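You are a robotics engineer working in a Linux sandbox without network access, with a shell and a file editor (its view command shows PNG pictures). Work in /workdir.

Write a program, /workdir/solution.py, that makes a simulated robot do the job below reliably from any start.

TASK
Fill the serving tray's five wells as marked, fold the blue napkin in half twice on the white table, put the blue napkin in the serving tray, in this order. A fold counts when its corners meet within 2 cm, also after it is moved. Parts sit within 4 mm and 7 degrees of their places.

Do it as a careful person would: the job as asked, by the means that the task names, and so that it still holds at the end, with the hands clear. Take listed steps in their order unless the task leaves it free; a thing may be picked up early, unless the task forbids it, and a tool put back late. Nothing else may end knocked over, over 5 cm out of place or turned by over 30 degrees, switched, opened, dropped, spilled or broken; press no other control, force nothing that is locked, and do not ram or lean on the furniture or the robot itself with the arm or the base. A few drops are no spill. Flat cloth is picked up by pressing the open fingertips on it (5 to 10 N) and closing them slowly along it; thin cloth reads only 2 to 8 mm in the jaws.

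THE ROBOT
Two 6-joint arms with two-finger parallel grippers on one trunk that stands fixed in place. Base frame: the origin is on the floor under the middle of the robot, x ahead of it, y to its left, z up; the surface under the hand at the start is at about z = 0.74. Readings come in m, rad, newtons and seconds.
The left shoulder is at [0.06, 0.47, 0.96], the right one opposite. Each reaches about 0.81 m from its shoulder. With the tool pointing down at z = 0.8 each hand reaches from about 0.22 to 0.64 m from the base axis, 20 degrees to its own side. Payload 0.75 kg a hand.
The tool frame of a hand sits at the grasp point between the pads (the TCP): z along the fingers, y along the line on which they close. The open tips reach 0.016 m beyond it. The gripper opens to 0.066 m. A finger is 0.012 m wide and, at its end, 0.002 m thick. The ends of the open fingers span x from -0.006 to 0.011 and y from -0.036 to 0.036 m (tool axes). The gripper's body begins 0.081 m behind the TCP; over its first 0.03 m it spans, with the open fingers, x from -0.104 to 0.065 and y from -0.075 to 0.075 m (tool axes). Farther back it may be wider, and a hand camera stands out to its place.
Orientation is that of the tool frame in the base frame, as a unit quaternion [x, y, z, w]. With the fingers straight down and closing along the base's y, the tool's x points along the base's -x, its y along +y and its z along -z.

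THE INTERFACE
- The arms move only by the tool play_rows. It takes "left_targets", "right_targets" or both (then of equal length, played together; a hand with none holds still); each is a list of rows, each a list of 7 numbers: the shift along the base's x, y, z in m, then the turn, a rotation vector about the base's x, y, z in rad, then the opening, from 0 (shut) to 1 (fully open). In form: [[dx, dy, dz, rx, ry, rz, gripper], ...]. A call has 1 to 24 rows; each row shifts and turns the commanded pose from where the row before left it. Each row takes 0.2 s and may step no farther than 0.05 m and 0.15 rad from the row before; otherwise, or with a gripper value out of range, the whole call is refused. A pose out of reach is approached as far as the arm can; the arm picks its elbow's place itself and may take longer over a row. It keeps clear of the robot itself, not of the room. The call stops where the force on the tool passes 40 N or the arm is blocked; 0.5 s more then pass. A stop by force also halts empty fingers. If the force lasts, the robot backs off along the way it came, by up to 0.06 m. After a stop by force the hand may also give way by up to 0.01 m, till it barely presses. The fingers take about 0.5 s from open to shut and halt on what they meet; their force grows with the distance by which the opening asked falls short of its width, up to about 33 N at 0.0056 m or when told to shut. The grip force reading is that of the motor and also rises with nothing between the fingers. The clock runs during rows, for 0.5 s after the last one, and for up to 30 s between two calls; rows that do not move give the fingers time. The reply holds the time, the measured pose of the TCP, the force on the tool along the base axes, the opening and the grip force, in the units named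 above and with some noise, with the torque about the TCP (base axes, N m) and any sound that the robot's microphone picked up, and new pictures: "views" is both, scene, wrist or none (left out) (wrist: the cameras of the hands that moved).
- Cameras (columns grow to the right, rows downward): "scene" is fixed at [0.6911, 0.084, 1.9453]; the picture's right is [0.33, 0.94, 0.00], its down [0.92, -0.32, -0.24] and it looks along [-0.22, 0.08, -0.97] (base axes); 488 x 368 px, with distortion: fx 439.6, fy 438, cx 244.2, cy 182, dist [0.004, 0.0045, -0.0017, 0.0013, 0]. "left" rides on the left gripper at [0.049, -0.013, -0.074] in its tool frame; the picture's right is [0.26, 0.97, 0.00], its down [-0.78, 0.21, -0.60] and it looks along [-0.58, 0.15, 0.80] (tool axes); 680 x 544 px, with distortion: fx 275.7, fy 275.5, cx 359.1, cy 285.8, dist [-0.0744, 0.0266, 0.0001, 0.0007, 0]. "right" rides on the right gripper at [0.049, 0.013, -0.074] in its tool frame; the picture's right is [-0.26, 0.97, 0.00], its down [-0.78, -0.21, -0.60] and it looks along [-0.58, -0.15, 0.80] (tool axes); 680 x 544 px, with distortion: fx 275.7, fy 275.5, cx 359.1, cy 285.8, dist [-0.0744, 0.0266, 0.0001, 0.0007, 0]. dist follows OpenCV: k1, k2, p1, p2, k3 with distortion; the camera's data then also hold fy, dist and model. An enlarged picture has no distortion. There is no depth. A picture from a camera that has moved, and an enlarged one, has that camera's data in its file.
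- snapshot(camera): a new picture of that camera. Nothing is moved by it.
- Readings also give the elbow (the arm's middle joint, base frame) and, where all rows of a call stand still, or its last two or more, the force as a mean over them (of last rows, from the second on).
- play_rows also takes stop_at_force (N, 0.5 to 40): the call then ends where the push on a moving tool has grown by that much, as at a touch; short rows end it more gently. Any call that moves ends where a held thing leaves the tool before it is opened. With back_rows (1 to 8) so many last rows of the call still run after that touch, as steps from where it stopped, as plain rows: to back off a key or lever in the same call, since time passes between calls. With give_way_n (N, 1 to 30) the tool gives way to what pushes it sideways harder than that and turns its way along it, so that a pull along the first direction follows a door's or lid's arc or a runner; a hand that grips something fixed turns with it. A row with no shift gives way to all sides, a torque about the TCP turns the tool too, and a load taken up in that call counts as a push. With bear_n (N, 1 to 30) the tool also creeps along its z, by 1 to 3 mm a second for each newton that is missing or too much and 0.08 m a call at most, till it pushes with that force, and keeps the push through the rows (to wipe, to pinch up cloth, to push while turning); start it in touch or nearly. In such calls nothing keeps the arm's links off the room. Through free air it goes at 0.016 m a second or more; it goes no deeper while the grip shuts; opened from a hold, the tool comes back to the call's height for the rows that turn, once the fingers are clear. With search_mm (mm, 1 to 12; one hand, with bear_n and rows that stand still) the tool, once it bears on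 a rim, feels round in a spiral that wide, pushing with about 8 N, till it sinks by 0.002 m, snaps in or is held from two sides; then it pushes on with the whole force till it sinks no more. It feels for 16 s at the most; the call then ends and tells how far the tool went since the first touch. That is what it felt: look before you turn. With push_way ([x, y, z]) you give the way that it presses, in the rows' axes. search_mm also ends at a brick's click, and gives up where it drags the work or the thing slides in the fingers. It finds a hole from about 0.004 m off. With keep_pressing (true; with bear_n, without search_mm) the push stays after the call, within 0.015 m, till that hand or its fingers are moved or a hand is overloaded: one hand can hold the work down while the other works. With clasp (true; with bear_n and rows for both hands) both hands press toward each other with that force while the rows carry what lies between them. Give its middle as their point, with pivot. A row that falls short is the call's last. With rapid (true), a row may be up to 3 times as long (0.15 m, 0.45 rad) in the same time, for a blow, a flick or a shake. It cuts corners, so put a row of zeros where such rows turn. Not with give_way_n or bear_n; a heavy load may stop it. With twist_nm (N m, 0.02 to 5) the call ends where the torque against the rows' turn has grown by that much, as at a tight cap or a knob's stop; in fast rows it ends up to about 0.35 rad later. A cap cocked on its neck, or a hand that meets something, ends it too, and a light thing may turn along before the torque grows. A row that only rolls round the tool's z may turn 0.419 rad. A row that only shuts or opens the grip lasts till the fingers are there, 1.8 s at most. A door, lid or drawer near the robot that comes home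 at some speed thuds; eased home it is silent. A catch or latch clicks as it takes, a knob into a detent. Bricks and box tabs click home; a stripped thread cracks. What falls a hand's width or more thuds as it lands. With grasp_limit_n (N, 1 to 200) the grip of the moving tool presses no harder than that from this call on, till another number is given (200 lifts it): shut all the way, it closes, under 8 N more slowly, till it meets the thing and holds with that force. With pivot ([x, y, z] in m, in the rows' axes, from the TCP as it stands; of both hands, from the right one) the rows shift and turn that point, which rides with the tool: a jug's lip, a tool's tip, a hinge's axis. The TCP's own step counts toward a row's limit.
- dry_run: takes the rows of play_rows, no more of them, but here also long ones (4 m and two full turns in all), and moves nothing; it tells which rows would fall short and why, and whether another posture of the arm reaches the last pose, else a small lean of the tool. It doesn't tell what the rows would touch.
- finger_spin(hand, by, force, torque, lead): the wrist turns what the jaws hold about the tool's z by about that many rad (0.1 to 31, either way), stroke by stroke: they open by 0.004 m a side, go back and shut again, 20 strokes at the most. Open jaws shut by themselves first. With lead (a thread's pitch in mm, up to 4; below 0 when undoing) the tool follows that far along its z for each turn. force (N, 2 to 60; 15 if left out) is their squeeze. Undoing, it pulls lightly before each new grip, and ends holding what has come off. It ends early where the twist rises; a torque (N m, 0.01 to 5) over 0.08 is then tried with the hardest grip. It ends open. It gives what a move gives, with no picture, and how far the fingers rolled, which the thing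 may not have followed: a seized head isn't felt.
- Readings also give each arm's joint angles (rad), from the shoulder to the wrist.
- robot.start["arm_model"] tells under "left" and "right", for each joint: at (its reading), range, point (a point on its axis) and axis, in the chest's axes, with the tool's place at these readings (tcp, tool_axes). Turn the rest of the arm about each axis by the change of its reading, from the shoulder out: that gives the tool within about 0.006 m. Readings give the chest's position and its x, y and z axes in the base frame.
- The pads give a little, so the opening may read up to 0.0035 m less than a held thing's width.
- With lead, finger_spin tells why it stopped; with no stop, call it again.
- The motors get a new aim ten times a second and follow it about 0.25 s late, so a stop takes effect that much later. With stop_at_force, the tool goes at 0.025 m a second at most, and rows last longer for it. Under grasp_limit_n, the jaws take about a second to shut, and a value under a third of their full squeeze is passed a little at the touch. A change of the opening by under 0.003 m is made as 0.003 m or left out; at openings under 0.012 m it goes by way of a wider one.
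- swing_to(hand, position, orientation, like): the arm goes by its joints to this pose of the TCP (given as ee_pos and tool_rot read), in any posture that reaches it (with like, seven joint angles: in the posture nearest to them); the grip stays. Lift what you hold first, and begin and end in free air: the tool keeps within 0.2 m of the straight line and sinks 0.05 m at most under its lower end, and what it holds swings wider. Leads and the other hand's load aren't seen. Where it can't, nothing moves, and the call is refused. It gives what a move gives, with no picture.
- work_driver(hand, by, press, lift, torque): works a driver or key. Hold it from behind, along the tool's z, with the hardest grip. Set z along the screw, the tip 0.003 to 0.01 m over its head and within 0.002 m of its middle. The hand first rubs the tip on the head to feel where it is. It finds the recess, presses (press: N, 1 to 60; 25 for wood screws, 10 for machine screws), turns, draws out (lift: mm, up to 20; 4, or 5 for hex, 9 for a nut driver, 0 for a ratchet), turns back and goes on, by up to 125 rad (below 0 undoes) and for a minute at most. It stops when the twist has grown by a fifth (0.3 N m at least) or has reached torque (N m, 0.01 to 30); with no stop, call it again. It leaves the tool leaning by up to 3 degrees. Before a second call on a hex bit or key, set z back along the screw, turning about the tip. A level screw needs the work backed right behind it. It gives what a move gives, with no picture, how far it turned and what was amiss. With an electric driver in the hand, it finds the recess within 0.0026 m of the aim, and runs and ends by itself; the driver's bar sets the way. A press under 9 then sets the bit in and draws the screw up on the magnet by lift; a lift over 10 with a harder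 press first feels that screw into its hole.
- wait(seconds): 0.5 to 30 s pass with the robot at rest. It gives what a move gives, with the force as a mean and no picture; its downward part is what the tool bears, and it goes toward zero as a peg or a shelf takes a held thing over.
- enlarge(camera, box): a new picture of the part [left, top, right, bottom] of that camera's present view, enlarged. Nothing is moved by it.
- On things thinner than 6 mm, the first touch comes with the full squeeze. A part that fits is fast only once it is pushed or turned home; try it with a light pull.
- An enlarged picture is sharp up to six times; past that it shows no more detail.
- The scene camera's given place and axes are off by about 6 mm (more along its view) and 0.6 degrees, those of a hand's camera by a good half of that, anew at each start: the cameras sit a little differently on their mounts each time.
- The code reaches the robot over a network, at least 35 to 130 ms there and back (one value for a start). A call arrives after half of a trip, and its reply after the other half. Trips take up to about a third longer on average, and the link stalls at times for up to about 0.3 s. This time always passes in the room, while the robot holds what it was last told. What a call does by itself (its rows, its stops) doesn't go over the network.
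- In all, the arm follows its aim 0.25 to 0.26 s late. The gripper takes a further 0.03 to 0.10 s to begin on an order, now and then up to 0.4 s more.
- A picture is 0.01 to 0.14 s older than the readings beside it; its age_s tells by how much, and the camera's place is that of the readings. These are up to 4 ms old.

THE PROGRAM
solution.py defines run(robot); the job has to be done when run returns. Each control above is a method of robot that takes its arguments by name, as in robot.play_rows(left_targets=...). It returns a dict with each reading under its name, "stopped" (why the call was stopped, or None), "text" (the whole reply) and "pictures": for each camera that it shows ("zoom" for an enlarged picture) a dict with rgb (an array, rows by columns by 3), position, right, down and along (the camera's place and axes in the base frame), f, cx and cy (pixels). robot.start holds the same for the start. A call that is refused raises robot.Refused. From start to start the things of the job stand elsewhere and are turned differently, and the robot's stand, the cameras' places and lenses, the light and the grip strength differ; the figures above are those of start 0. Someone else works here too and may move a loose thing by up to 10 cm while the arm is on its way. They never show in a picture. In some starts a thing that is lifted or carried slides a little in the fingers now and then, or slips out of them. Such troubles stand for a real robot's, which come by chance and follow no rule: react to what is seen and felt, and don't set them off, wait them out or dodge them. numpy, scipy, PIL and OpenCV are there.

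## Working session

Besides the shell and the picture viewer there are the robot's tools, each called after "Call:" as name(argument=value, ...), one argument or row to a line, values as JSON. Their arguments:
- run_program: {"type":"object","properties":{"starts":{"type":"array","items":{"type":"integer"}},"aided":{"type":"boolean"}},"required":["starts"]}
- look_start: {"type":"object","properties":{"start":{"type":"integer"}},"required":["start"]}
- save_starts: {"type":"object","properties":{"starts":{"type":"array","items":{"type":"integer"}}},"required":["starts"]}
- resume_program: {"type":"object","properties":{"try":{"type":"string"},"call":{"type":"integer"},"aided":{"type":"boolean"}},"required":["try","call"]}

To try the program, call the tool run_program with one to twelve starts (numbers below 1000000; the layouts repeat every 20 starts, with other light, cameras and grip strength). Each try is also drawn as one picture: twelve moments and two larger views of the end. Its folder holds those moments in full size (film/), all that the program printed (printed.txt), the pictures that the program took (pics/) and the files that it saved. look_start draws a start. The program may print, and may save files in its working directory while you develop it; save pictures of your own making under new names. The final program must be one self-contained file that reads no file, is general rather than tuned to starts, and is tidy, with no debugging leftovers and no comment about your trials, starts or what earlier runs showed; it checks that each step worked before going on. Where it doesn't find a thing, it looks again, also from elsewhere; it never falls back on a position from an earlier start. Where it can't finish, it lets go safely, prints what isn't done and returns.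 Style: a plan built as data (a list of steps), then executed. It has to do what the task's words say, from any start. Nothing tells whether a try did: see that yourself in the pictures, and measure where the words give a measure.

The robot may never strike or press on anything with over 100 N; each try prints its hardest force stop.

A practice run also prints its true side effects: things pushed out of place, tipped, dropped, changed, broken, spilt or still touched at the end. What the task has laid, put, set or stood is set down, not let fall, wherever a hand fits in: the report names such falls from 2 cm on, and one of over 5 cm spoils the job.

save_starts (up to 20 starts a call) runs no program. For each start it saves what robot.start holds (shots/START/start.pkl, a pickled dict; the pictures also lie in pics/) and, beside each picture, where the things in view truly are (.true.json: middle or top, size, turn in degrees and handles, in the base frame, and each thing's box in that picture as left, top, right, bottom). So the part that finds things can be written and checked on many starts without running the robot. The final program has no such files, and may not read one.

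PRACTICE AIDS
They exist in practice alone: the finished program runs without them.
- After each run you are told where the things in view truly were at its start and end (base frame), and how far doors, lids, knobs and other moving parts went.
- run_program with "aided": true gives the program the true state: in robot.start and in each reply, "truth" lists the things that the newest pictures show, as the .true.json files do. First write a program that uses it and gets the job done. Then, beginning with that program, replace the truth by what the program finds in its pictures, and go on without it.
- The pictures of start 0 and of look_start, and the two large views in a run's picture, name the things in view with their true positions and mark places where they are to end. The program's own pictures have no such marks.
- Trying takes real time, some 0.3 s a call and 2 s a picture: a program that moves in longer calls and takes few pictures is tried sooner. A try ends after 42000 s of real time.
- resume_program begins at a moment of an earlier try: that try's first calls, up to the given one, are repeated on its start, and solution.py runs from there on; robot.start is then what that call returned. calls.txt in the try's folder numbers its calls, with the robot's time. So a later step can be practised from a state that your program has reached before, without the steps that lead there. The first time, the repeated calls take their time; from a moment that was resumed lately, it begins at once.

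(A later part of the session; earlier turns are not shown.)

View /workdir/dev/t.png

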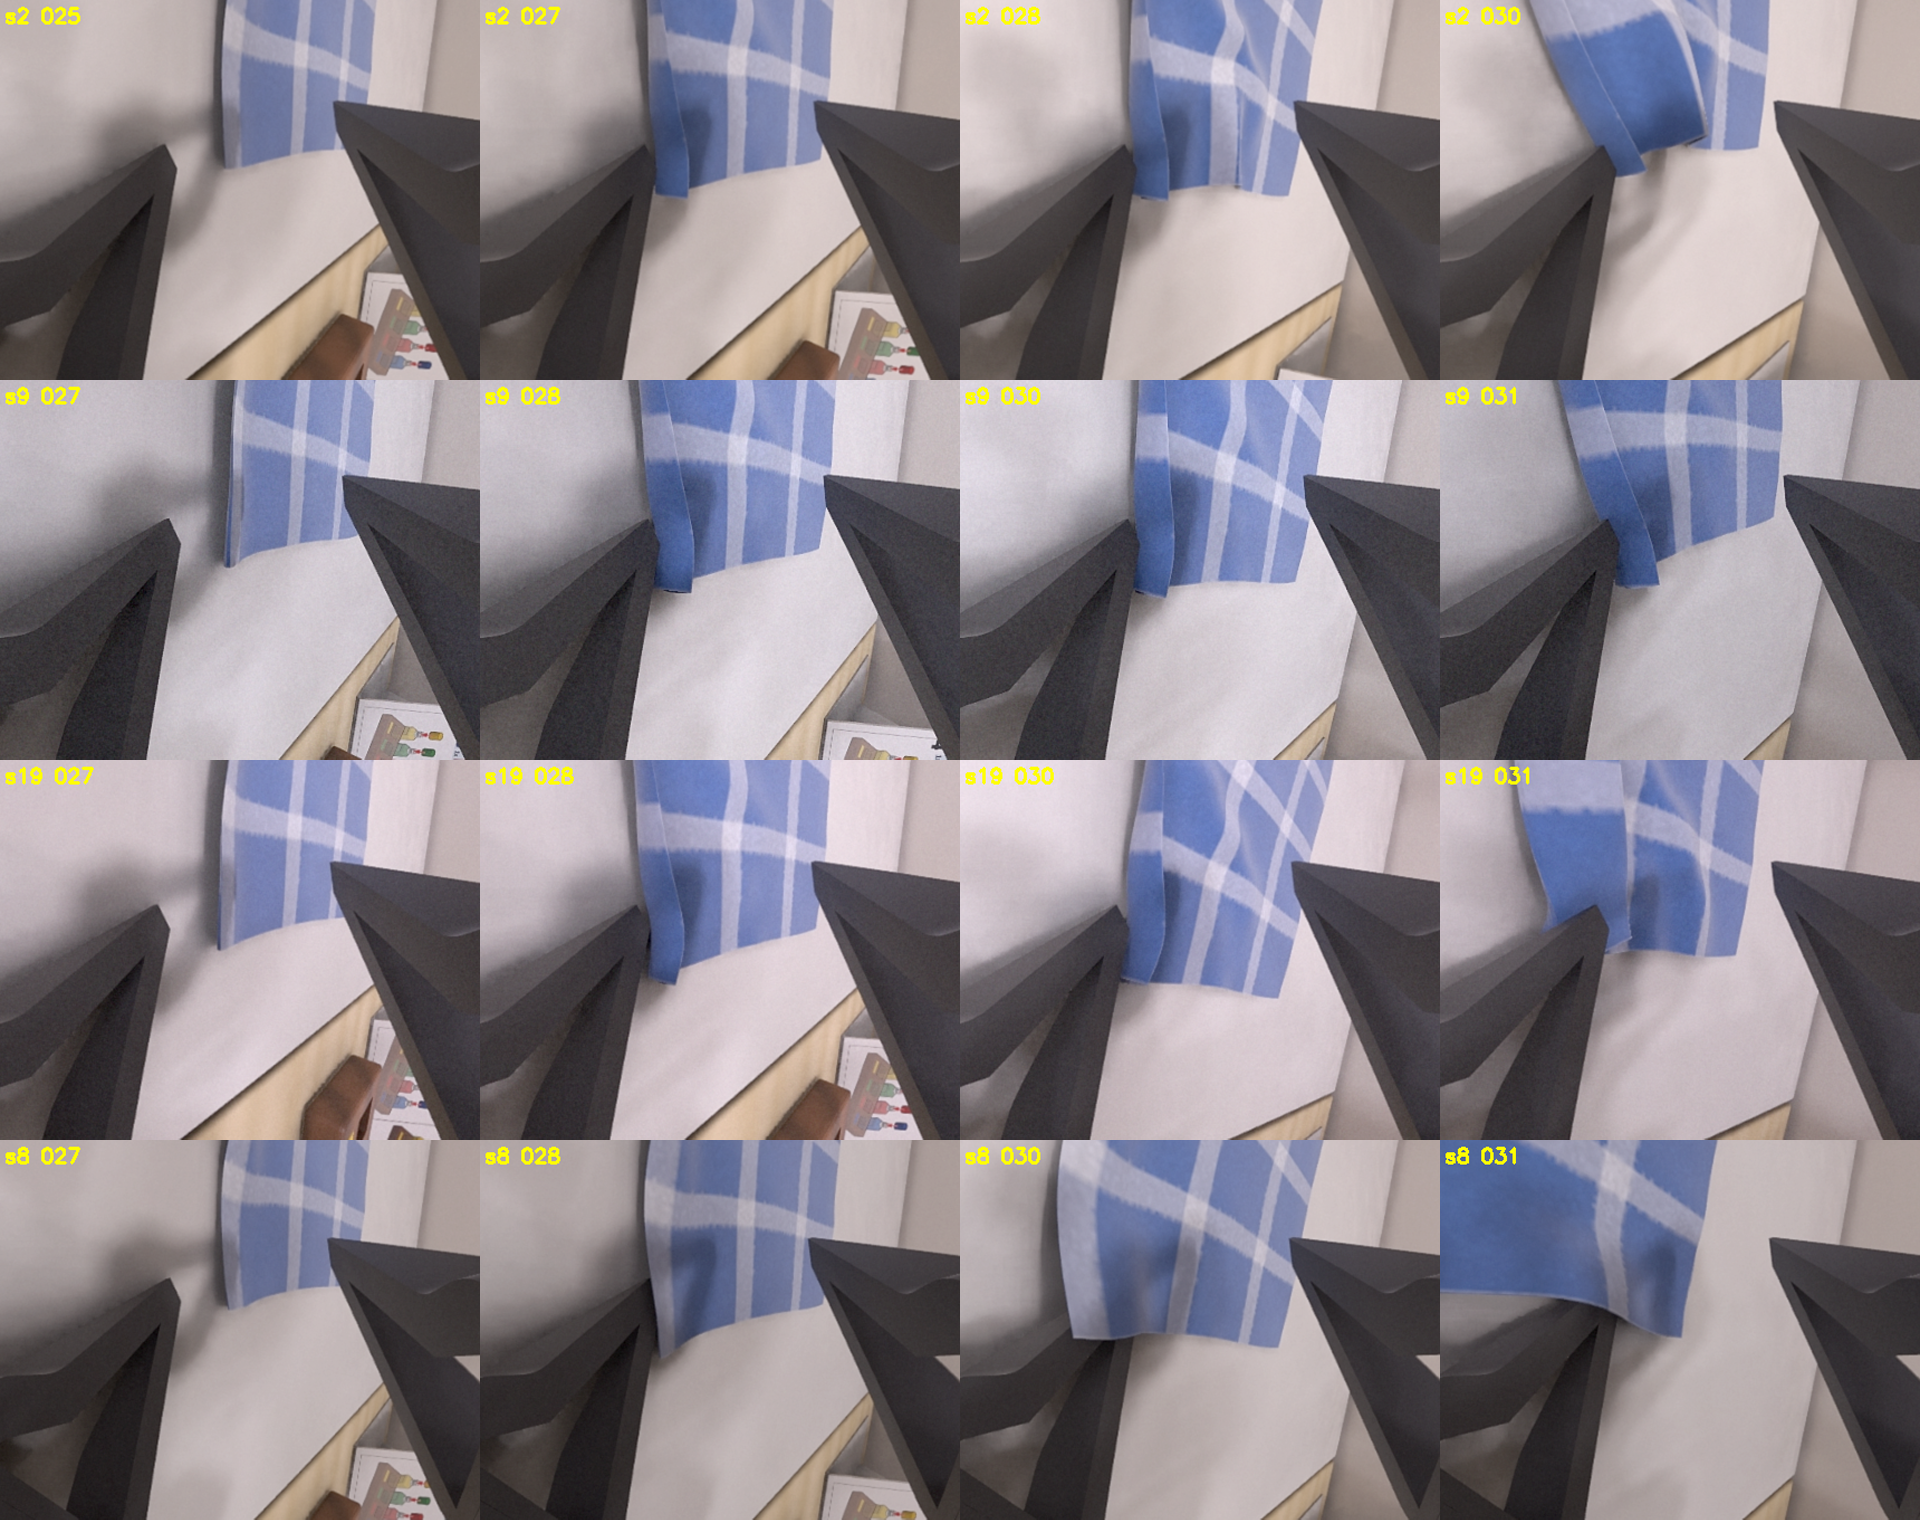

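```bash
cd /workdir && ls && wc -l src/* dev/*.py && cat src/a_geom.py
```

```text
__pycache__
dev
pics
runs
shots
solution.py
src
start0
   248 src/a_geom.py
   357 src/b_arm.py
   139 src/c_cloth_see.py
    37 src/z_dev.py
   112 dev/base.py
     9 dev/col.py
    22 dev/e.py
    50 dev/e1.py
    11 dev/e10.py
    15 dev/e11.py
    95 dev/e2.py
   117 dev/e3.py
    19 dev/e3a.py
    20 dev/e3b.py
    35 dev/e4.py
    22 dev/e5.py
   106 dev/e6.py
   117 dev/e7.py
    65 dev/e8.py
    67 dev/e9.py
    51 dev/ear.py
    25 dev/errm.py
    35 dev/fake.py
    28 dev/fing.py
    70 dev/fing2.py
    21 dev/fric.py
    23 dev/lag.py
    22 dev/lag2.py
    76 dev/lib0.py
    12 dev/mont.py
    35 dev/nip.py
     8 dev/offl.py
    90 dev/old_cloth_see.py
    16 dev/pic.py
    16 dev/rec.py
    13 dev/recpic.py
   118 dev/scoop.py
    12 dev/sum.py
    29 dev/t1.py
    12 dev/t10.py
    22 dev/t11.py
    17 dev/t12.py
    17 dev/t13.py
    17 dev/t14.py
    11 dev/t15.py
    13 dev/t16.py
    17 dev/t17.py
    19 dev/t2.py
    10 dev/t3.py
     9 dev/t4.py
    26 dev/t5.py
    14 dev/t6.py
    19 dev/t7.py
    16 dev/t8.py
    16 dev/t9.py
    14 dev/tile.py
    77 dev/traym.py
    35 dev/util.py
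  2744 total
"""Fills the serving tray's wells, folds the napkin twice and lays it in the tray."""
import re

import cv2
import numpy as np
from scipy import ndimage
from scipy.optimize import least_squares
from scipy.spatial.transform import Rotation

HANDS = ("left", "right")
UP = np.array([0.0, 0.0, 1.0])
TABLE_Z = 0.74


# ---------------------------------------------------------------- geometry

def turn(vector):
    return Rotation.from_rotvec(vector).as_matrix()


def turn_vector(matrix):
    return Rotation.from_matrix(matrix[:3, :3]).as_rotvec()


def pose(position=(0, 0, 0), axes=None):
    result = np.eye(4)
    result[:3, 3] = position
    if axes is not None:
        result[:3, :3] = axes[:3, :3]
    return result


def inverse(frame):
    return pose(-frame[:3, :3].T @ frame[:3, 3], frame[:3, :3].T)


def apply(frame, points):
    return np.asarray(points, float) @ frame[:3, :3].T + frame[:3, 3]


def nudged(frame, step, pivot=None):
    """The frame shifted by step[:3] and turned by step[3:] about the pivot (default: its origin)."""
    pivot = frame[:3, 3] if pivot is None else pivot
    rotation = turn(step[3:6])
    return pose(pivot + step[:3] + rotation @ (frame[:3, 3] - pivot), rotation @ frame[:3, :3])


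def gap(frame, other):
    """The step that takes the frame to the other one."""
    return np.r_[other[:3, 3] - frame[:3, 3], turn_vector(other[:3, :3] @ frame[:3, :3].T)]


def unit(vectors):
    return vectors / (np.linalg.norm(vectors, axis=-1, keepdims=True) + 1e-12)


def heading(vector):
    return np.arctan2(vector[1], vector[0])


def level(angle):
    return np.array([np.cos(angle), np.sin(angle), 0.0])


def wrap(angle):
    return (angle + np.pi) % (2 * np.pi) - np.pi


def pointing_down(yaw, lean=0.0):
    """Tool axes with the hand camera facing along yaw and the fingers leaning that way."""
    return turn(UP * yaw) @ turn([0, -lean, 0]) @ np.diag([-1.0, 1.0, -1.0])


def grid(*axes):
    return np.stack(np.meshgrid(*axes, indexing="ij"), -1).reshape(-1, len(axes))


# ---------------------------------------------------------------- pictures

class View:
    """A picture together with its lens and the place of its camera."""

    def __init__(self, picture):
        self.rgb = np.asarray(picture["rgb"], np.float32)
        self.size = np.array(self.rgb.shape[1::-1])
        axes = np.stack([picture["right"], picture["down"], picture["along"]], 1)
        self.camera = pose(picture["position"], Rotation.from_matrix(axes).as_matrix())
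        self.focal = np.array([picture["f"], picture.get("fy", picture["f"])])
        self.middle = np.array([picture["cx"], picture["cy"]])
        self.dist = np.array(picture.get("dist", np.zeros(5)), float)
        self.hidden = np.zeros(self.rgb.shape[:2], np.uint8)
        self.white = np.percentile(self.rgb[::4, ::4, 1], 95)
        self._blurred = {}

    def project(self, points, camera=None):
        local = apply(inverse(self.camera if camera is None else camera), points)
        return self.pixels(local)

    def pixels(self, local):
        depth = np.maximum(local[..., 2], 0.3 * np.linalg.norm(local, axis=-1))
        x, y = local[..., 0] / depth, local[..., 1] / depth
        k1, k2, p1, p2, k3 = self.dist
        r = x * x + y * y
        gain = 1 + r * (k1 + r * (k2 + r * k3))
        bent = np.stack([x * gain + 2 * p1 * x * y + p2 * (r + 2 * x * x),
                         y * gain + p1 * (r + 2 * y * y) + 2 * p2 * x * y], -1)
        return bent * self.focal + self.middle

    def on_plane(self, pixels, height, camera=None):
        camera = self.camera if camera is None else camera
        flat = (np.asarray(pixels, float).reshape(-1, 1, 2) - self.middle) / self.focal
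        flat = cv2.undistortPoints(flat, np.eye(3), self.dist).reshape(-1, 2)
        rays = np.c_[flat, np.ones(len(flat))] @ camera[:3, :3].T
        return camera[:3, 3] + rays * ((height - camera[2, 3]) / rays[:, 2:])

    def sees(self, pixels, margin=3):
        inside = ((pixels > margin) & (pixels < self.size - 1 - margin)).all(-1)
        index = np.clip(pixels, 0, self.size - 1).astype(int)
        return inside & (self.hidden[index[..., 1], index[..., 0]] == 0)

    def colour(self, pixels, blur=0.7):
        if blur not in self._blurred:
            self._blurred[blur] = cv2.GaussianBlur(self.rgb, (0, 0), blur)
        return sample(self._blurred[blur], pixels)


def sample(image, pixels):
    """The image's values at these pixel positions, interpolated."""
    flat = np.asarray(pixels, np.float32).reshape(-1, 2)
    padded = np.pad(flat, ((0, -len(flat) % 1024 or 1024 * (len(flat) == 0)), (0, 0))).reshape(-1, 1024, 2)
    values = cv2.remap(image, padded, None, cv2.INTER_LINEAR, borderMode=cv2.BORDER_REPLICATE)
    return values.reshape(-1, *image.shape[2:])[:len(flat)].reshape(*np.shape(pixels)[:-1], *image.shape[2:])


class Edges:
    """Points on a thing's edges, each with its direction and its look.

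    A look is the change of log colour from the edge's left to its right, then the least brightness of its lighter
    side as a share of the picture's white.
    """

    def __init__(self, points=(), tangents=(), looks=()):
        self.points, self.tangents = np.reshape(points, (-1, 3)), np.reshape(tangents, (-1, 3))
        self.looks = np.reshape(looks, (-1, 4))

    def __len__(self):
        return len(self.points)

    def __add__(self, other):
        return Edges(np.r_[self.points, other.points], np.r_[self.tangents, other.tangents],
                     np.r_[self.looks, other.looks])

    def __getitem__(self, index):
        return Edges(self.points[index], self.tangents[index], self.looks[index])

    def moved(self, frame):
        return Edges(apply(frame, self.points), self.tangents @ frame[:3, :3].T, self.looks)

    @staticmethod
    def line(start, end, look, count):
        start, end = np.array(start, float), np.array(end, float)
        shares = (np.arange(count)[:, None] + 1) / (count + 1)
        return Edges(start + shares * (end - start), [unit(end - start)] * count, [look] * count)

    @staticmethod
    def circle(middle, radius, look, count):
        angles = np.arange(count) * 2 * np.pi / count
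        radial = np.stack([np.cos(angles), np.sin(angles), 0 * angles], 1)
        return Edges(middle + radius * radial, np.cross(UP, radial), [look] * count)

    def in_picture(self, view, camera):
        """Pixel positions, and the unit normals that point to each edge's right."""
        pixels = view.project(self.points, camera)
        along = unit(view.project(self.points + 1e-4 * self.tangents, camera) - pixels)
        return pixels, np.stack([-along[:, 1], along[:, 0]], 1)


def likeness(view, left, right, looks):
    """Near 1 where the colours left and right of an edge have the expected look, 0 or less where they don't."""
    seen, expected = np.log((right + 8) / (left + 8)), looks[..., :3]
    dot = np.einsum("...i,...i", seen, expected)
    power = (expected ** 2).sum(-1)
    astray = np.maximum(np.einsum("...i,...i", seen, seen) - dot ** 2 / power, 0) / power
    score = np.clip(dot / power, -0.3, 1.0) - 1.5 * np.minimum(np.sqrt(astray), 0.4) * (dot > 0)
    light = np.maximum(left[..., 1], right[..., 1]) >= looks[..., 3] * view.white
    return np.where(light, score, np.minimum(score, 0))


def locate_edges(view, edges, camera, radius):
    """Where each edge lies in the picture, sought along its normal; also which were in view and which were found."""
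    pixels, normals = edges.in_picture(view, camera)
    offsets = np.arange(-radius - 2, radius + 2.01, 0.5)
    colours = view.colour(pixels[:, None] + normals[:, None] * offsets[:, None])
    score = likeness(view, colours[:, :-8], colours[:, 8:], edges.looks[:, None])
    slope = np.maximum(((colours[:, 6:-2] - colours[:, 2:-6]) * unit(edges.looks[:, None, :3])).sum(-1), 0)
    offsets = offsets[4:-4]
    merit = np.maximum(score, 0) * np.sqrt(slope) * np.exp(-0.5 * (offsets / (radius + 1)) ** 2)
    best = merit.argmax(1)
    near = slope * (abs(offsets - offsets[best][:, None]) <= 2)
    weights = np.maximum(near - 0.6 * near.max(1, keepdims=True), 0) + 1e-9 * (offsets == offsets[best][:, None])
    shift = (weights * offsets).sum(1) / weights.sum(1)
    visible = view.sees(pixels + 3 * normals) & view.sees(pixels - 3 * normals)
    found = visible & (score[np.arange(len(best)), best] > 0.25) & (abs(shift) < radius - 0.25)
    return pixels + normals * shift[:, None], normals, visible, found


class Fit:
    """Parameters refined till a model's edges lie on those of a picture.

    edges_at(parameters) gives the edges and camera_at(parameters) the camera's pose among them. The parameters are
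    scaled so that each is expected to be about 1 or less, and are held toward zero by that much.
    """

    def __init__(self, view, edges_at, camera_at, guess, radii=(8, 5, 3, 3)):
        x = np.array(guess, float)
        for radius in radii:
            targets, normals, visible, found = locate_edges(view, edges_at(x), camera_at(x), radius)

            def misfit(y):
                return ((view.project(edges_at(y).points, camera_at(y)) - targets) * normals).sum(1)[found]

            errors = misfit(x)
            slopes = np.stack([(misfit(x + 1e-3 * row) - errors) * 1e3 for row in np.eye(len(x))], 1)
            for _ in range(4):
                weights = 1 / (1 + (errors / (0.25 * radius)) ** 2) / 1.5 ** 2
                normal = slopes.T @ (slopes * weights[:, None]) + np.eye(len(x))
                x -= np.linalg.solve(normal, slopes.T @ (weights * errors) + x)
                errors = misfit(x)
        self.x, self.covariance = x, np.linalg.inv(normal)
        self.count = int((abs(errors) < 1.2).sum())
        self.share = self.count / max(visible.sum(), 1)


def best_camera(view, edges, camera, pivot, steps, width):
    """Of the camera's poses after these steps about the pivot, the one under which the edges match best."""
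    edges = edges[view.sees(view.project(edges.points, camera), -20)]
    if len(edges) < 10:
        return camera
    edges = edges[::len(edges) // 200 + 1]
    _, normals = edges.in_picture(view, camera)
    scores = []
    for chunk in np.array_split(steps, len(steps) // 400 + 1):
        turns = Rotation.from_rotvec(chunk[:, 3:]).as_matrix()
        places = pivot + chunk[:, :3] + turns @ (camera[:3, 3] - pivot)
        pixels = view.pixels((edges.points - places[:, None]) @ (turns @ camera[:3, :3]))
        left, right = (view.colour(pixels + side * width * normals, width / 2) for side in (-1, 1))
        scores.append((likeness(view, left, right, edges.looks) * view.sees(pixels)).sum(1))
    return nudged(camera, steps[np.concatenate(scores).argmax()], pivot)
```

```bash
cd /workdir && cat src/b_arm.py
```

```text
# ---------------------------------------------------------------- the arms

FULL_OPENING = 0.066
TIP = np.array([0.0035, 0.0, 0.016])
FINGER_OUTLINE = np.array([[0.01593, 0.01748, -0.02], [0.00856, 0.0005, 0.01757],
                           [-0.00134, 0.00007, 0.01647], [-0.02433, 0.00638, -0.048]])
FINGER_LOOK = (1.0, 0.9, 0.9, 0.0)
MOVING_JOINTS = [0, 1, 3, 4, 5, 6]
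LONGEST_SPAN = 0.586


class Trouble(Exception):
    """A step did not work out."""


def finger_outlines(width):
    return [(FINGER_OUTLINE + [0, width / 2, 0]) * [1, side, 1] for side in (-1, 1)]


def finger_edges(width):
    edges = Edges()
    for outline in finger_outlines(width):
        for index, count in enumerate((14, 5, 20)):
            ends = outline[index:index + 2]
            edges += Edges.line(*(ends if outline[0, 1] > 0 else ends[::-1]), FINGER_LOOK, count)
    return edges


class Arm:
    """One arm: its kinematics, and what the pictures have shown of how its tool truly lies.

    The error of the readings is put down to offsets of the six joints, of the tool on the wrist, and of the whole arm
    in the scene camera's frame. Each fitted hand picture refines these offsets.
    """

    SPREAD = np.r_[0.012, 0.012, 0.015, 0.03, 0.025, 0.04, [0.001] * 3, 0.004, 0.004, 0.01, 0.015, 0.015, 0.002, 0.012]
    UNEXPLAINED = np.r_[[0.001] * 3, [0.003] * 3]

    def __init__(self, name, start):
        self.name, self.hand = name, 1 if name == "right" else -1
        model = start["arm_model"][name]
        chest = pose(start["chest position"], np.array(start["chest axes"]).T)
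        self.joint_points = apply(chest, np.array(model["point"])[MOVING_JOINTS])
        self.joint_axes = unit(np.array(model["axis"])[MOVING_JOINTS] @ chest[:3, :3].T)
        self.rest_angles = np.array(model["at"])[MOVING_JOINTS]
        self.limits = np.array(model["range"])[MOVING_JOINTS]
        self.rest_tool = chest @ pose(model["tcp"], Rotation.from_matrix(np.array(model["tool_axes"]).T).as_matrix())
        self.shoulder = self.joint_points[1]
        self.wrist = apply(inverse(self.rest_tool), self.joint_points[4])
        self.offsets = np.zeros(len(self.SPREAD))
        self.covariance = np.diag(self.SPREAD ** 2)
        self.extra = np.zeros(6)
        self.read(start)
        self.aim, self.opening = self.reading, min(self.width, FULL_OPENING)
        self.mount = inverse(self.reading) @ View(start["pictures"][name]).camera
        self.mount_share = 0.5

    def read(self, reply):
        name = self.name
        self.reading = pose(reply[name + "_ee_pos"], Rotation.from_quat(reply[name + "_tool_rot"]).as_matrix())
        self.angles = np.array(reply[name + "_joint angles"])[MOVING_JOINTS]
        self.width = reply[name + "_width"]
        self.force = np.array(reply.get(name + "_mean force", reply[name + "_contact_force"]))
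        self.torque = np.array(reply[name + "_wrist_torque"])

    def rows(self, plan):
        """The rows of play_rows for a list of readings with their openings; too long a step is made up later."""
        rows, aim = [], self.aim
        for reading, width in plan:
            step = gap(aim, reading)
            step /= max(1.0, np.linalg.norm(step[:3]) / 0.0495, np.linalg.norm(step[3:]) / 0.148)
            rows.append([*step.tolist(), float(np.clip(width / FULL_OPENING, 0, 1))])
            aim = nudged(aim, step)
        return rows

    def kinematics(self, angles):
        """The tool's pose at these joint angles, and how it moves with each of them."""
        frame, axes, points = np.eye(4), [], []
        for axis, point, change in zip(self.joint_axes, self.joint_points, angles - self.rest_angles):
            axes.append(frame[:3, :3] @ axis)
            points.append(apply(frame, point))
            rotation = cv2.Rodrigues(axis * change)[0]
            frame = frame @ pose(point - rotation @ point, rotation)
        tool = frame @ self.rest_tool
        return tool, np.r_[np.cross(axes, tool[:3, 3] - points).T, np.transpose(axes)]

    def angles_for(self, tool, wrist=None):
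        """The joint angles that give this pose, with the elbow up and the wrist bent down (1), up (-1) or as it is."""
        reach = apply(tool, self.wrist) - self.shoulder
        rest_reach = self.joint_points[4] - self.shoulder
        swing = wrap(heading(reach) - heading(rest_reach)) * self.joint_axes[0, 2]
        angles = np.r_[self.rest_angles[0] + swing, 0.3, 1.6, 0.0, 1.2, 0.0]
        angles[5] = turn_vector(tool[:3, :3] @ self.kinematics(angles)[0][:3, :3].T) @ self.kinematics(angles)[1][3:, 5]
        for _ in range(14):
            reached, slopes = self.kinematics(angles)
            step = np.linalg.solve(slopes.T @ slopes + 1e-5 * np.eye(6), slopes.T @ gap(reached, tool))
            angles = angles + step / max(1.0, 2.5 * abs(step).max())
            if abs(step).max() < 1e-3:
                break
        if angles[4] * (wrist or self.angles[4]) < 0:
            angles[3:] = angles[3:] * [1, -1, 1] + [np.pi, 0, np.pi]
        return np.r_[angles[:3], wrap(angles[3:])]

    def span(self, tool):
        """How far the arm is stretched; a wrist below the shoulder counts for more, as the shoulder nears its stop."""
        reach = apply(tool, self.wrist) - self.shoulder - self.shift
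        return np.linalg.norm(reach) + 0.28 * max(0.0, -reach[2])

    @property
    def shift(self):
        """Where the base's origin lies by the scene camera's reckoning."""
        return self.offsets[12:15]

    def bearing(self, point):
        return heading(point - self.shoulder)

    def reaches(self, tool, spare=0.0):
        if self.span(tool) > LONGEST_SPAN - spare:
            return False
        angles = self.angles_for(tool)
        return bool((angles > self.limits[:, 0] + 0.12).all() and (angles < self.limits[:, 1] - 0.12).all())

    def leaning(self, tool, axis=None, spare=0.0):
        """This pose, leant about the fingertips (and about the axis, if given) just enough to be in reach."""
        tip = apply(tool, TIP)
        axis = np.cross(UP, level(self.bearing(tip))) if axis is None else axis
        options = [nudged(tool, np.r_[0, 0, 0, axis * angle * way], tip)
                   for angle in np.arange(0, 1.0, 0.01) for way in (1, -1)]
        fitting = [option for option in options if self.span(option) <= LONGEST_SPAN - spare]
        return fitting[0] if fitting else min(options, key=self.span)

    def effects(self, reading, angles):
        """How each of the offsets shifts and turns the tool."""
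        axes = np.kron(np.eye(2), reading[:3, :3])
        about_up = np.r_[np.cross(UP, reading[:3, 3] - [0.5, 0.1, 0]), UP]
        return np.c_[self.kinematics(angles)[1], axes, np.eye(6)[:, :3], about_up]

    @property
    def tool(self):
        """Where the tool truly is."""
        return nudged(self.reading, self.effects(self.reading, self.angles) @ self.offsets + self.extra)

    def reading_for(self, tool, wrist=None):
        """The reading at which the tool truly has this pose."""
        error = self.effects(tool, self.angles_for(tool, wrist)) @ self.offsets + self.extra
        return nudged(tool, -error)

    def run_up(self, reading):
        """A pose just short of this one for every joint; coming from there, friction holds the arm back alike."""
        slopes = self.kinematics(self.angles_for(reading))[1]
        sideways = -np.sign(slopes[:3, 0] @ slopes[:3, 3])
        return nudged(reading, -slopes @ np.radians([0.9, 2.2, -1.5, 2.0 * sideways, -2.2, 2.0]))

    def find_mount(self, view):
        """Finds where the hand camera sits on the tool from the outline of the fingers."""
        edges = finger_edges(self.width)
        across, along = np.arange(-0.010, 0.0101, 0.0014), np.arange(-0.018, 0.0181, 0.003)
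        shifts = grid(across, across, along) @ self.mount[:3, :3].T
        rough = best_camera(view, edges, self.mount, np.zeros(3), np.c_[shifts, 0 * shifts], 4)
        spread = np.r_[[0.006] * 3, [0.005] * 3]
        fit = Fit(view, lambda x: edges, lambda x: nudged(self.mount, x * spread), gap(self.mount, rough) / spread)
        if fit.share > self.mount_share and fit.count > 40:
            self.mount, self.mount_share = nudged(self.mount, fit.x * spread), fit.share

    def view(self, picture):
        """A hand picture with the camera's true pose as far as known, and the fingers marked as hiding the rest."""
        view = View(picture)
        if self.mount_share < 0.75 and self.width > 0.06:
            self.find_mount(view)
        view.camera = self.tool @ self.mount
        for back, tip, far_tip, root in finger_outlines(self.width):
            outline = np.r_[np.linspace(tip + 1.8 * (back - tip), tip, 8),
                            np.linspace(far_tip, far_tip + 1.3 * (root - far_tip), 8)]
            pixels = view.project(outline, self.mount)
            border = view.size[0] * (tip[1] > 0)
            rest = [[pixels[-1, 0], 2 * view.size[1]], [border, 2 * view.size[1]], [border, pixels[0, 1]]]
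            cv2.fillPoly(view.hidden, [np.r_[pixels, rest].astype(np.int32)], 1)
        view.hidden = cv2.dilate(view.hidden, np.ones((5, 5)))
        return view

    def take_bearings(self, view, edges_from, least=50):
        """Refines the offsets from known edges in a hand picture; edges_from(eye) gives those seen from there."""
        effects = self.effects(self.reading, self.angles)
        root = np.linalg.cholesky(self.covariance)
        steps = np.c_[effects @ root, np.diag(self.UNEXPLAINED)]
        expected = effects @ self.offsets
        tool = nudged(self.reading, expected)
        camera, guess = tool @ self.mount, np.zeros(steps.shape[1])
        edges = edges_from(camera[:3, 3])
        doubt = np.linalg.norm(steps, axis=1)
        if doubt[3:].max() > 0.012 or doubt[:3].max() > 0.004:
            shifts, turns = np.arange(-0.036, 0.0361, 0.006), np.arange(-0.12, 0.121, 0.03)
            rough = best_camera(view, edges, camera, tool[:3, 3], grid(shifts, shifts, [0], [0], [0], turns), 5)
            shifts, turns = np.array([-0.005, 0, 0.005]), np.arange(-0.03, 0.031, 0.015)
            rough = best_camera(view, edges, rough, tool[:3, 3], grid(shifts, shifts, shifts, turns, turns, turns), 3)
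            guess = np.linalg.pinv(steps) @ gap(tool, rough @ inverse(self.mount))
        fit = Fit(view, lambda x: edges, lambda x: nudged(self.reading, expected + steps @ x) @ self.mount, guess)
        note("bearings", self.name, fit.count, round(fit.share, 2), round(np.linalg.norm(fit.x), 1), 1e3 * (steps @ fit.x))
        if fit.count < least or fit.share < 0.6 or np.linalg.norm(fit.x) > 6:
            return False
        size = len(self.offsets)
        self.offsets = self.offsets + root @ fit.x[:size]
        self.covariance = root @ fit.covariance[:size, :size] @ root.T + np.diag((0.01 * self.SPREAD) ** 2)
        self.extra = self.UNEXPLAINED * fit.x[size:]
        view.camera = self.tool @ self.mount
        return True


def between(start, end, share):
    return nudged(start, share * gap(start, end))


def straight(start, end, step):
    """Poses from after start up to end, no farther apart than step."""
    way = gap(start, end)
    count = int(max(1, np.ceil(np.linalg.norm(way[:3]) / step), np.ceil(np.linalg.norm(way[3:]) / 0.14)))
    return [nudged(start, way * (index + 1) / count) for index in range(count)]


def raised(tool, height):
    return pose(tool[:3, 3] + UP * height, tool)


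def tip_at(point, axes):
    """The tool pose that puts the middle between the fingertips at this point."""
    return pose(point - axes[:3, :3] @ TIP, axes)


class Body:
    """The robot: moves its arms to true poses and takes its pictures."""

    def __init__(self, robot):
        self.robot = robot
        self.arms = {name: Arm(name, robot.start) for name in HANDS}
        self.left, self.right = self.arms["left"], self.arms["right"]
        self.overview = View(robot.start["pictures"]["scene"])
        self.pictures = {}
        for arm in self.arms.values():
            arm.view(robot.start["pictures"][arm.name])

    def play(self, ways, openings=None, **options):
        """Plays a list of readings for each arm, a row each; returns why the arms stopped early, if they did.

        An arm's opening is one number, reached gradually, or a list with one for each row. Where an arm falls a
        little short of a row, the remaining rows are played all the same.
        """
        count = max(len(way) for way in ways.values())
        plans = {}
        for arm, way in ways.items():
            opening = (openings or {}).get(arm, arm.opening)
            widths = opening if np.ndim(opening) else np.linspace(arm.opening, opening, count + 1)[1:]
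            plans[arm] = list(zip(way + way[-1:] * (count - len(way)), widths))
        done = 0
        while done < count:
            last = min(done + 24, count)
            rows = {arm.name + "_targets": arm.rows(plan[done:last]) for arm, plan in plans.items()}
            reply = self.robot.play_rows(**rows, **{key: value for key, value in options.items()
                                                    if last == count or key != "views"})
            short = re.search(r"out of reach.*?row (\d+)", reply["text"])
            done = done + int(short.group(1)) if short else last
            self.pictures = reply["pictures"]
            for arm in self.arms.values():
                arm.read(reply)
            trace(self, reply, plans)
            for arm, plan in plans.items():
                arm.aim, arm.opening = plan[done - 1]
                lag = np.linalg.norm(gap(arm.reading, arm.aim)[:3])
                if short and lag > 0.04:
                    arm.aim = arm.reading
                    raise Trouble("a pose is out of the arm's reach")
                if reply["stopped"] or lag > 0.025 or "bear_n" in options or f"{arm.name} hand out of" in reply["text"]:
                    arm.aim = arm.reading
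            if reply["stopped"]:
                return reply["stopped"]
        return None

    def route(self, arm, tools, step):
        """Readings that lead through these true poses; a wide turn goes the way round that the wrist allows."""
        way = [arm.aim]
        for tool in tools:
            ends = way[-1], arm.reading_for(tool)
            if np.linalg.norm(gap(*ends)[3:]) > 0.5:
                halfway = arm.kinematics(np.mean([arm.angles_for(end) for end in ends], 0))[0]
                if np.linalg.norm(gap(halfway, between(*ends, 0.5))[3:]) > 1.2:
                    way += straight(way[-1], pose(between(*ends, 0.5)[:3, 3], halfway), step)
            way += straight(way[-1], ends[1], step)
        return way[1:]

    def move(self, goals, openings=None, step=0.045, rest=0, **options):
        """Moves each arm through its true pose or list of them; the arms start together."""
        ways = {arm: self.route(arm, goal if isinstance(goal, list) else [goal], step) for arm, goal in goals.items()}
        return self.play({arm: way + way[-1:] * rest for arm, way in ways.items()}, openings, **options)

    def swing(self, arm, tool, wrist):
        """Goes by the joints to a true pose, with the wrist bent down (1) or up (-1)."""
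        reading = arm.reading_for(tool, wrist)
        reply = self.robot.swing_to(hand=arm.name, position=reading[:3, 3].tolist(),
                                    orientation=Rotation.from_matrix(reading[:3, :3]).as_quat().tolist(),
                                    like=np.insert(arm.angles_for(reading, wrist), 2, 0.0).tolist())
        self.pictures = {}
        arm.read(reply)
        arm.aim = arm.reading
        trace(self, reply, [arm])
        if reply["stopped"] or arm.angles[4] * wrist < 0:
            raise Trouble("the wrist did not turn over")

    def bend(self, arm, tool, wrist, **options):
        """Goes to a true pose with the wrist bent the other way, by rows that lead through the straight wrist."""
        ends = arm.angles_for(arm.aim), arm.angles_for(arm.reading_for(tool, wrist), wrist)
        poses = [arm.kinematics(ends[0] + share * (ends[1] - ends[0]))[0] for share in np.linspace(0, 1, 41)]
        lengths = np.array([gap(*pair) for pair in zip(poses, poses[1:])]).reshape(-1, 2, 3)
        count = int(np.ceil(40 * (np.linalg.norm(lengths, axis=2) / [0.025, 0.12]).max()))
        way = [arm.kinematics(ends[0] + share * (ends[1] - ends[0]))[0] for share in np.linspace(0, 1, count + 1)[1:]]
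        self.play({arm: way + way[-1:]}, **options)
        note("bend", np.degrees(ends[0]), np.degrees(ends[1]), np.degrees(arm.angles), count)
        return arm.angles[4] * wrist > 0

    def grip(self, openings, rows=1, **options):
        return self.play({arm: [arm.aim] * rows for arm in openings}, openings, **options)

    def settle(self, goals, via=None, openings=None, within=(0.0007, 0.006), tries=3, **options):
        """Brings the arms to their true poses despite the joints' friction, by way of the poses in via."""
        readings = {arm: arm.reading_for(goal) for arm, goal in goals.items()}
        for attempt in range(tries):
            ways = {}
            for arm, reading in readings.items():
                way = [arm.aim] + self.route(arm, (via or {}).get(arm, []) if attempt == 0 else [], 0.045)
                start = arm.run_up(reading)
                ways[arm] = way[1:] + straight(way[-1], start, 0.045) + [start, between(start, reading, 0.6), reading, reading]
            stopped = self.play(ways, openings, **(options if tries == 1 else {}))
            if stopped:
                raise Trouble(f"an arm was stopped on its way ({stopped})")
            errors = {arm: gap(arm.reading, reading) for arm, reading in readings.items()}
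            for arm in readings:
                note("settle", arm.name, 1e3 * errors[arm][:3], np.degrees(errors[arm][3:]))
                arm.aim = arm.reading
            readings = {arm: readings[arm] for arm, error in errors.items()
                        if np.linalg.norm(error[:3]) > within[0] or np.linalg.norm(error[3:]) > within[1]}
            if not readings:
                break

    def hand_view(self, arm):
        """What the hand camera shows now."""
        if arm.name not in self.pictures:
            self.pictures.update(self.robot.snapshot(camera=arm.name)["pictures"])
        return arm.view(self.pictures[arm.name])

    def scene_view(self, points=None):
        """A new picture from the scene camera, enlarged round the points if there are any."""
        if points is None:
            return View(self.robot.snapshot(camera="scene")["pictures"]["scene"])
        pixels = self.overview.project(points)
        low = np.clip(pixels.min(0), 0, self.overview.size - 20)
        high = np.clip(pixels.max(0), low + 20, self.overview.size)
        return View(self.robot.enlarge(camera="scene", box=[int(v) for v in (*low, *high)])["pictures"]["zoom"])
```

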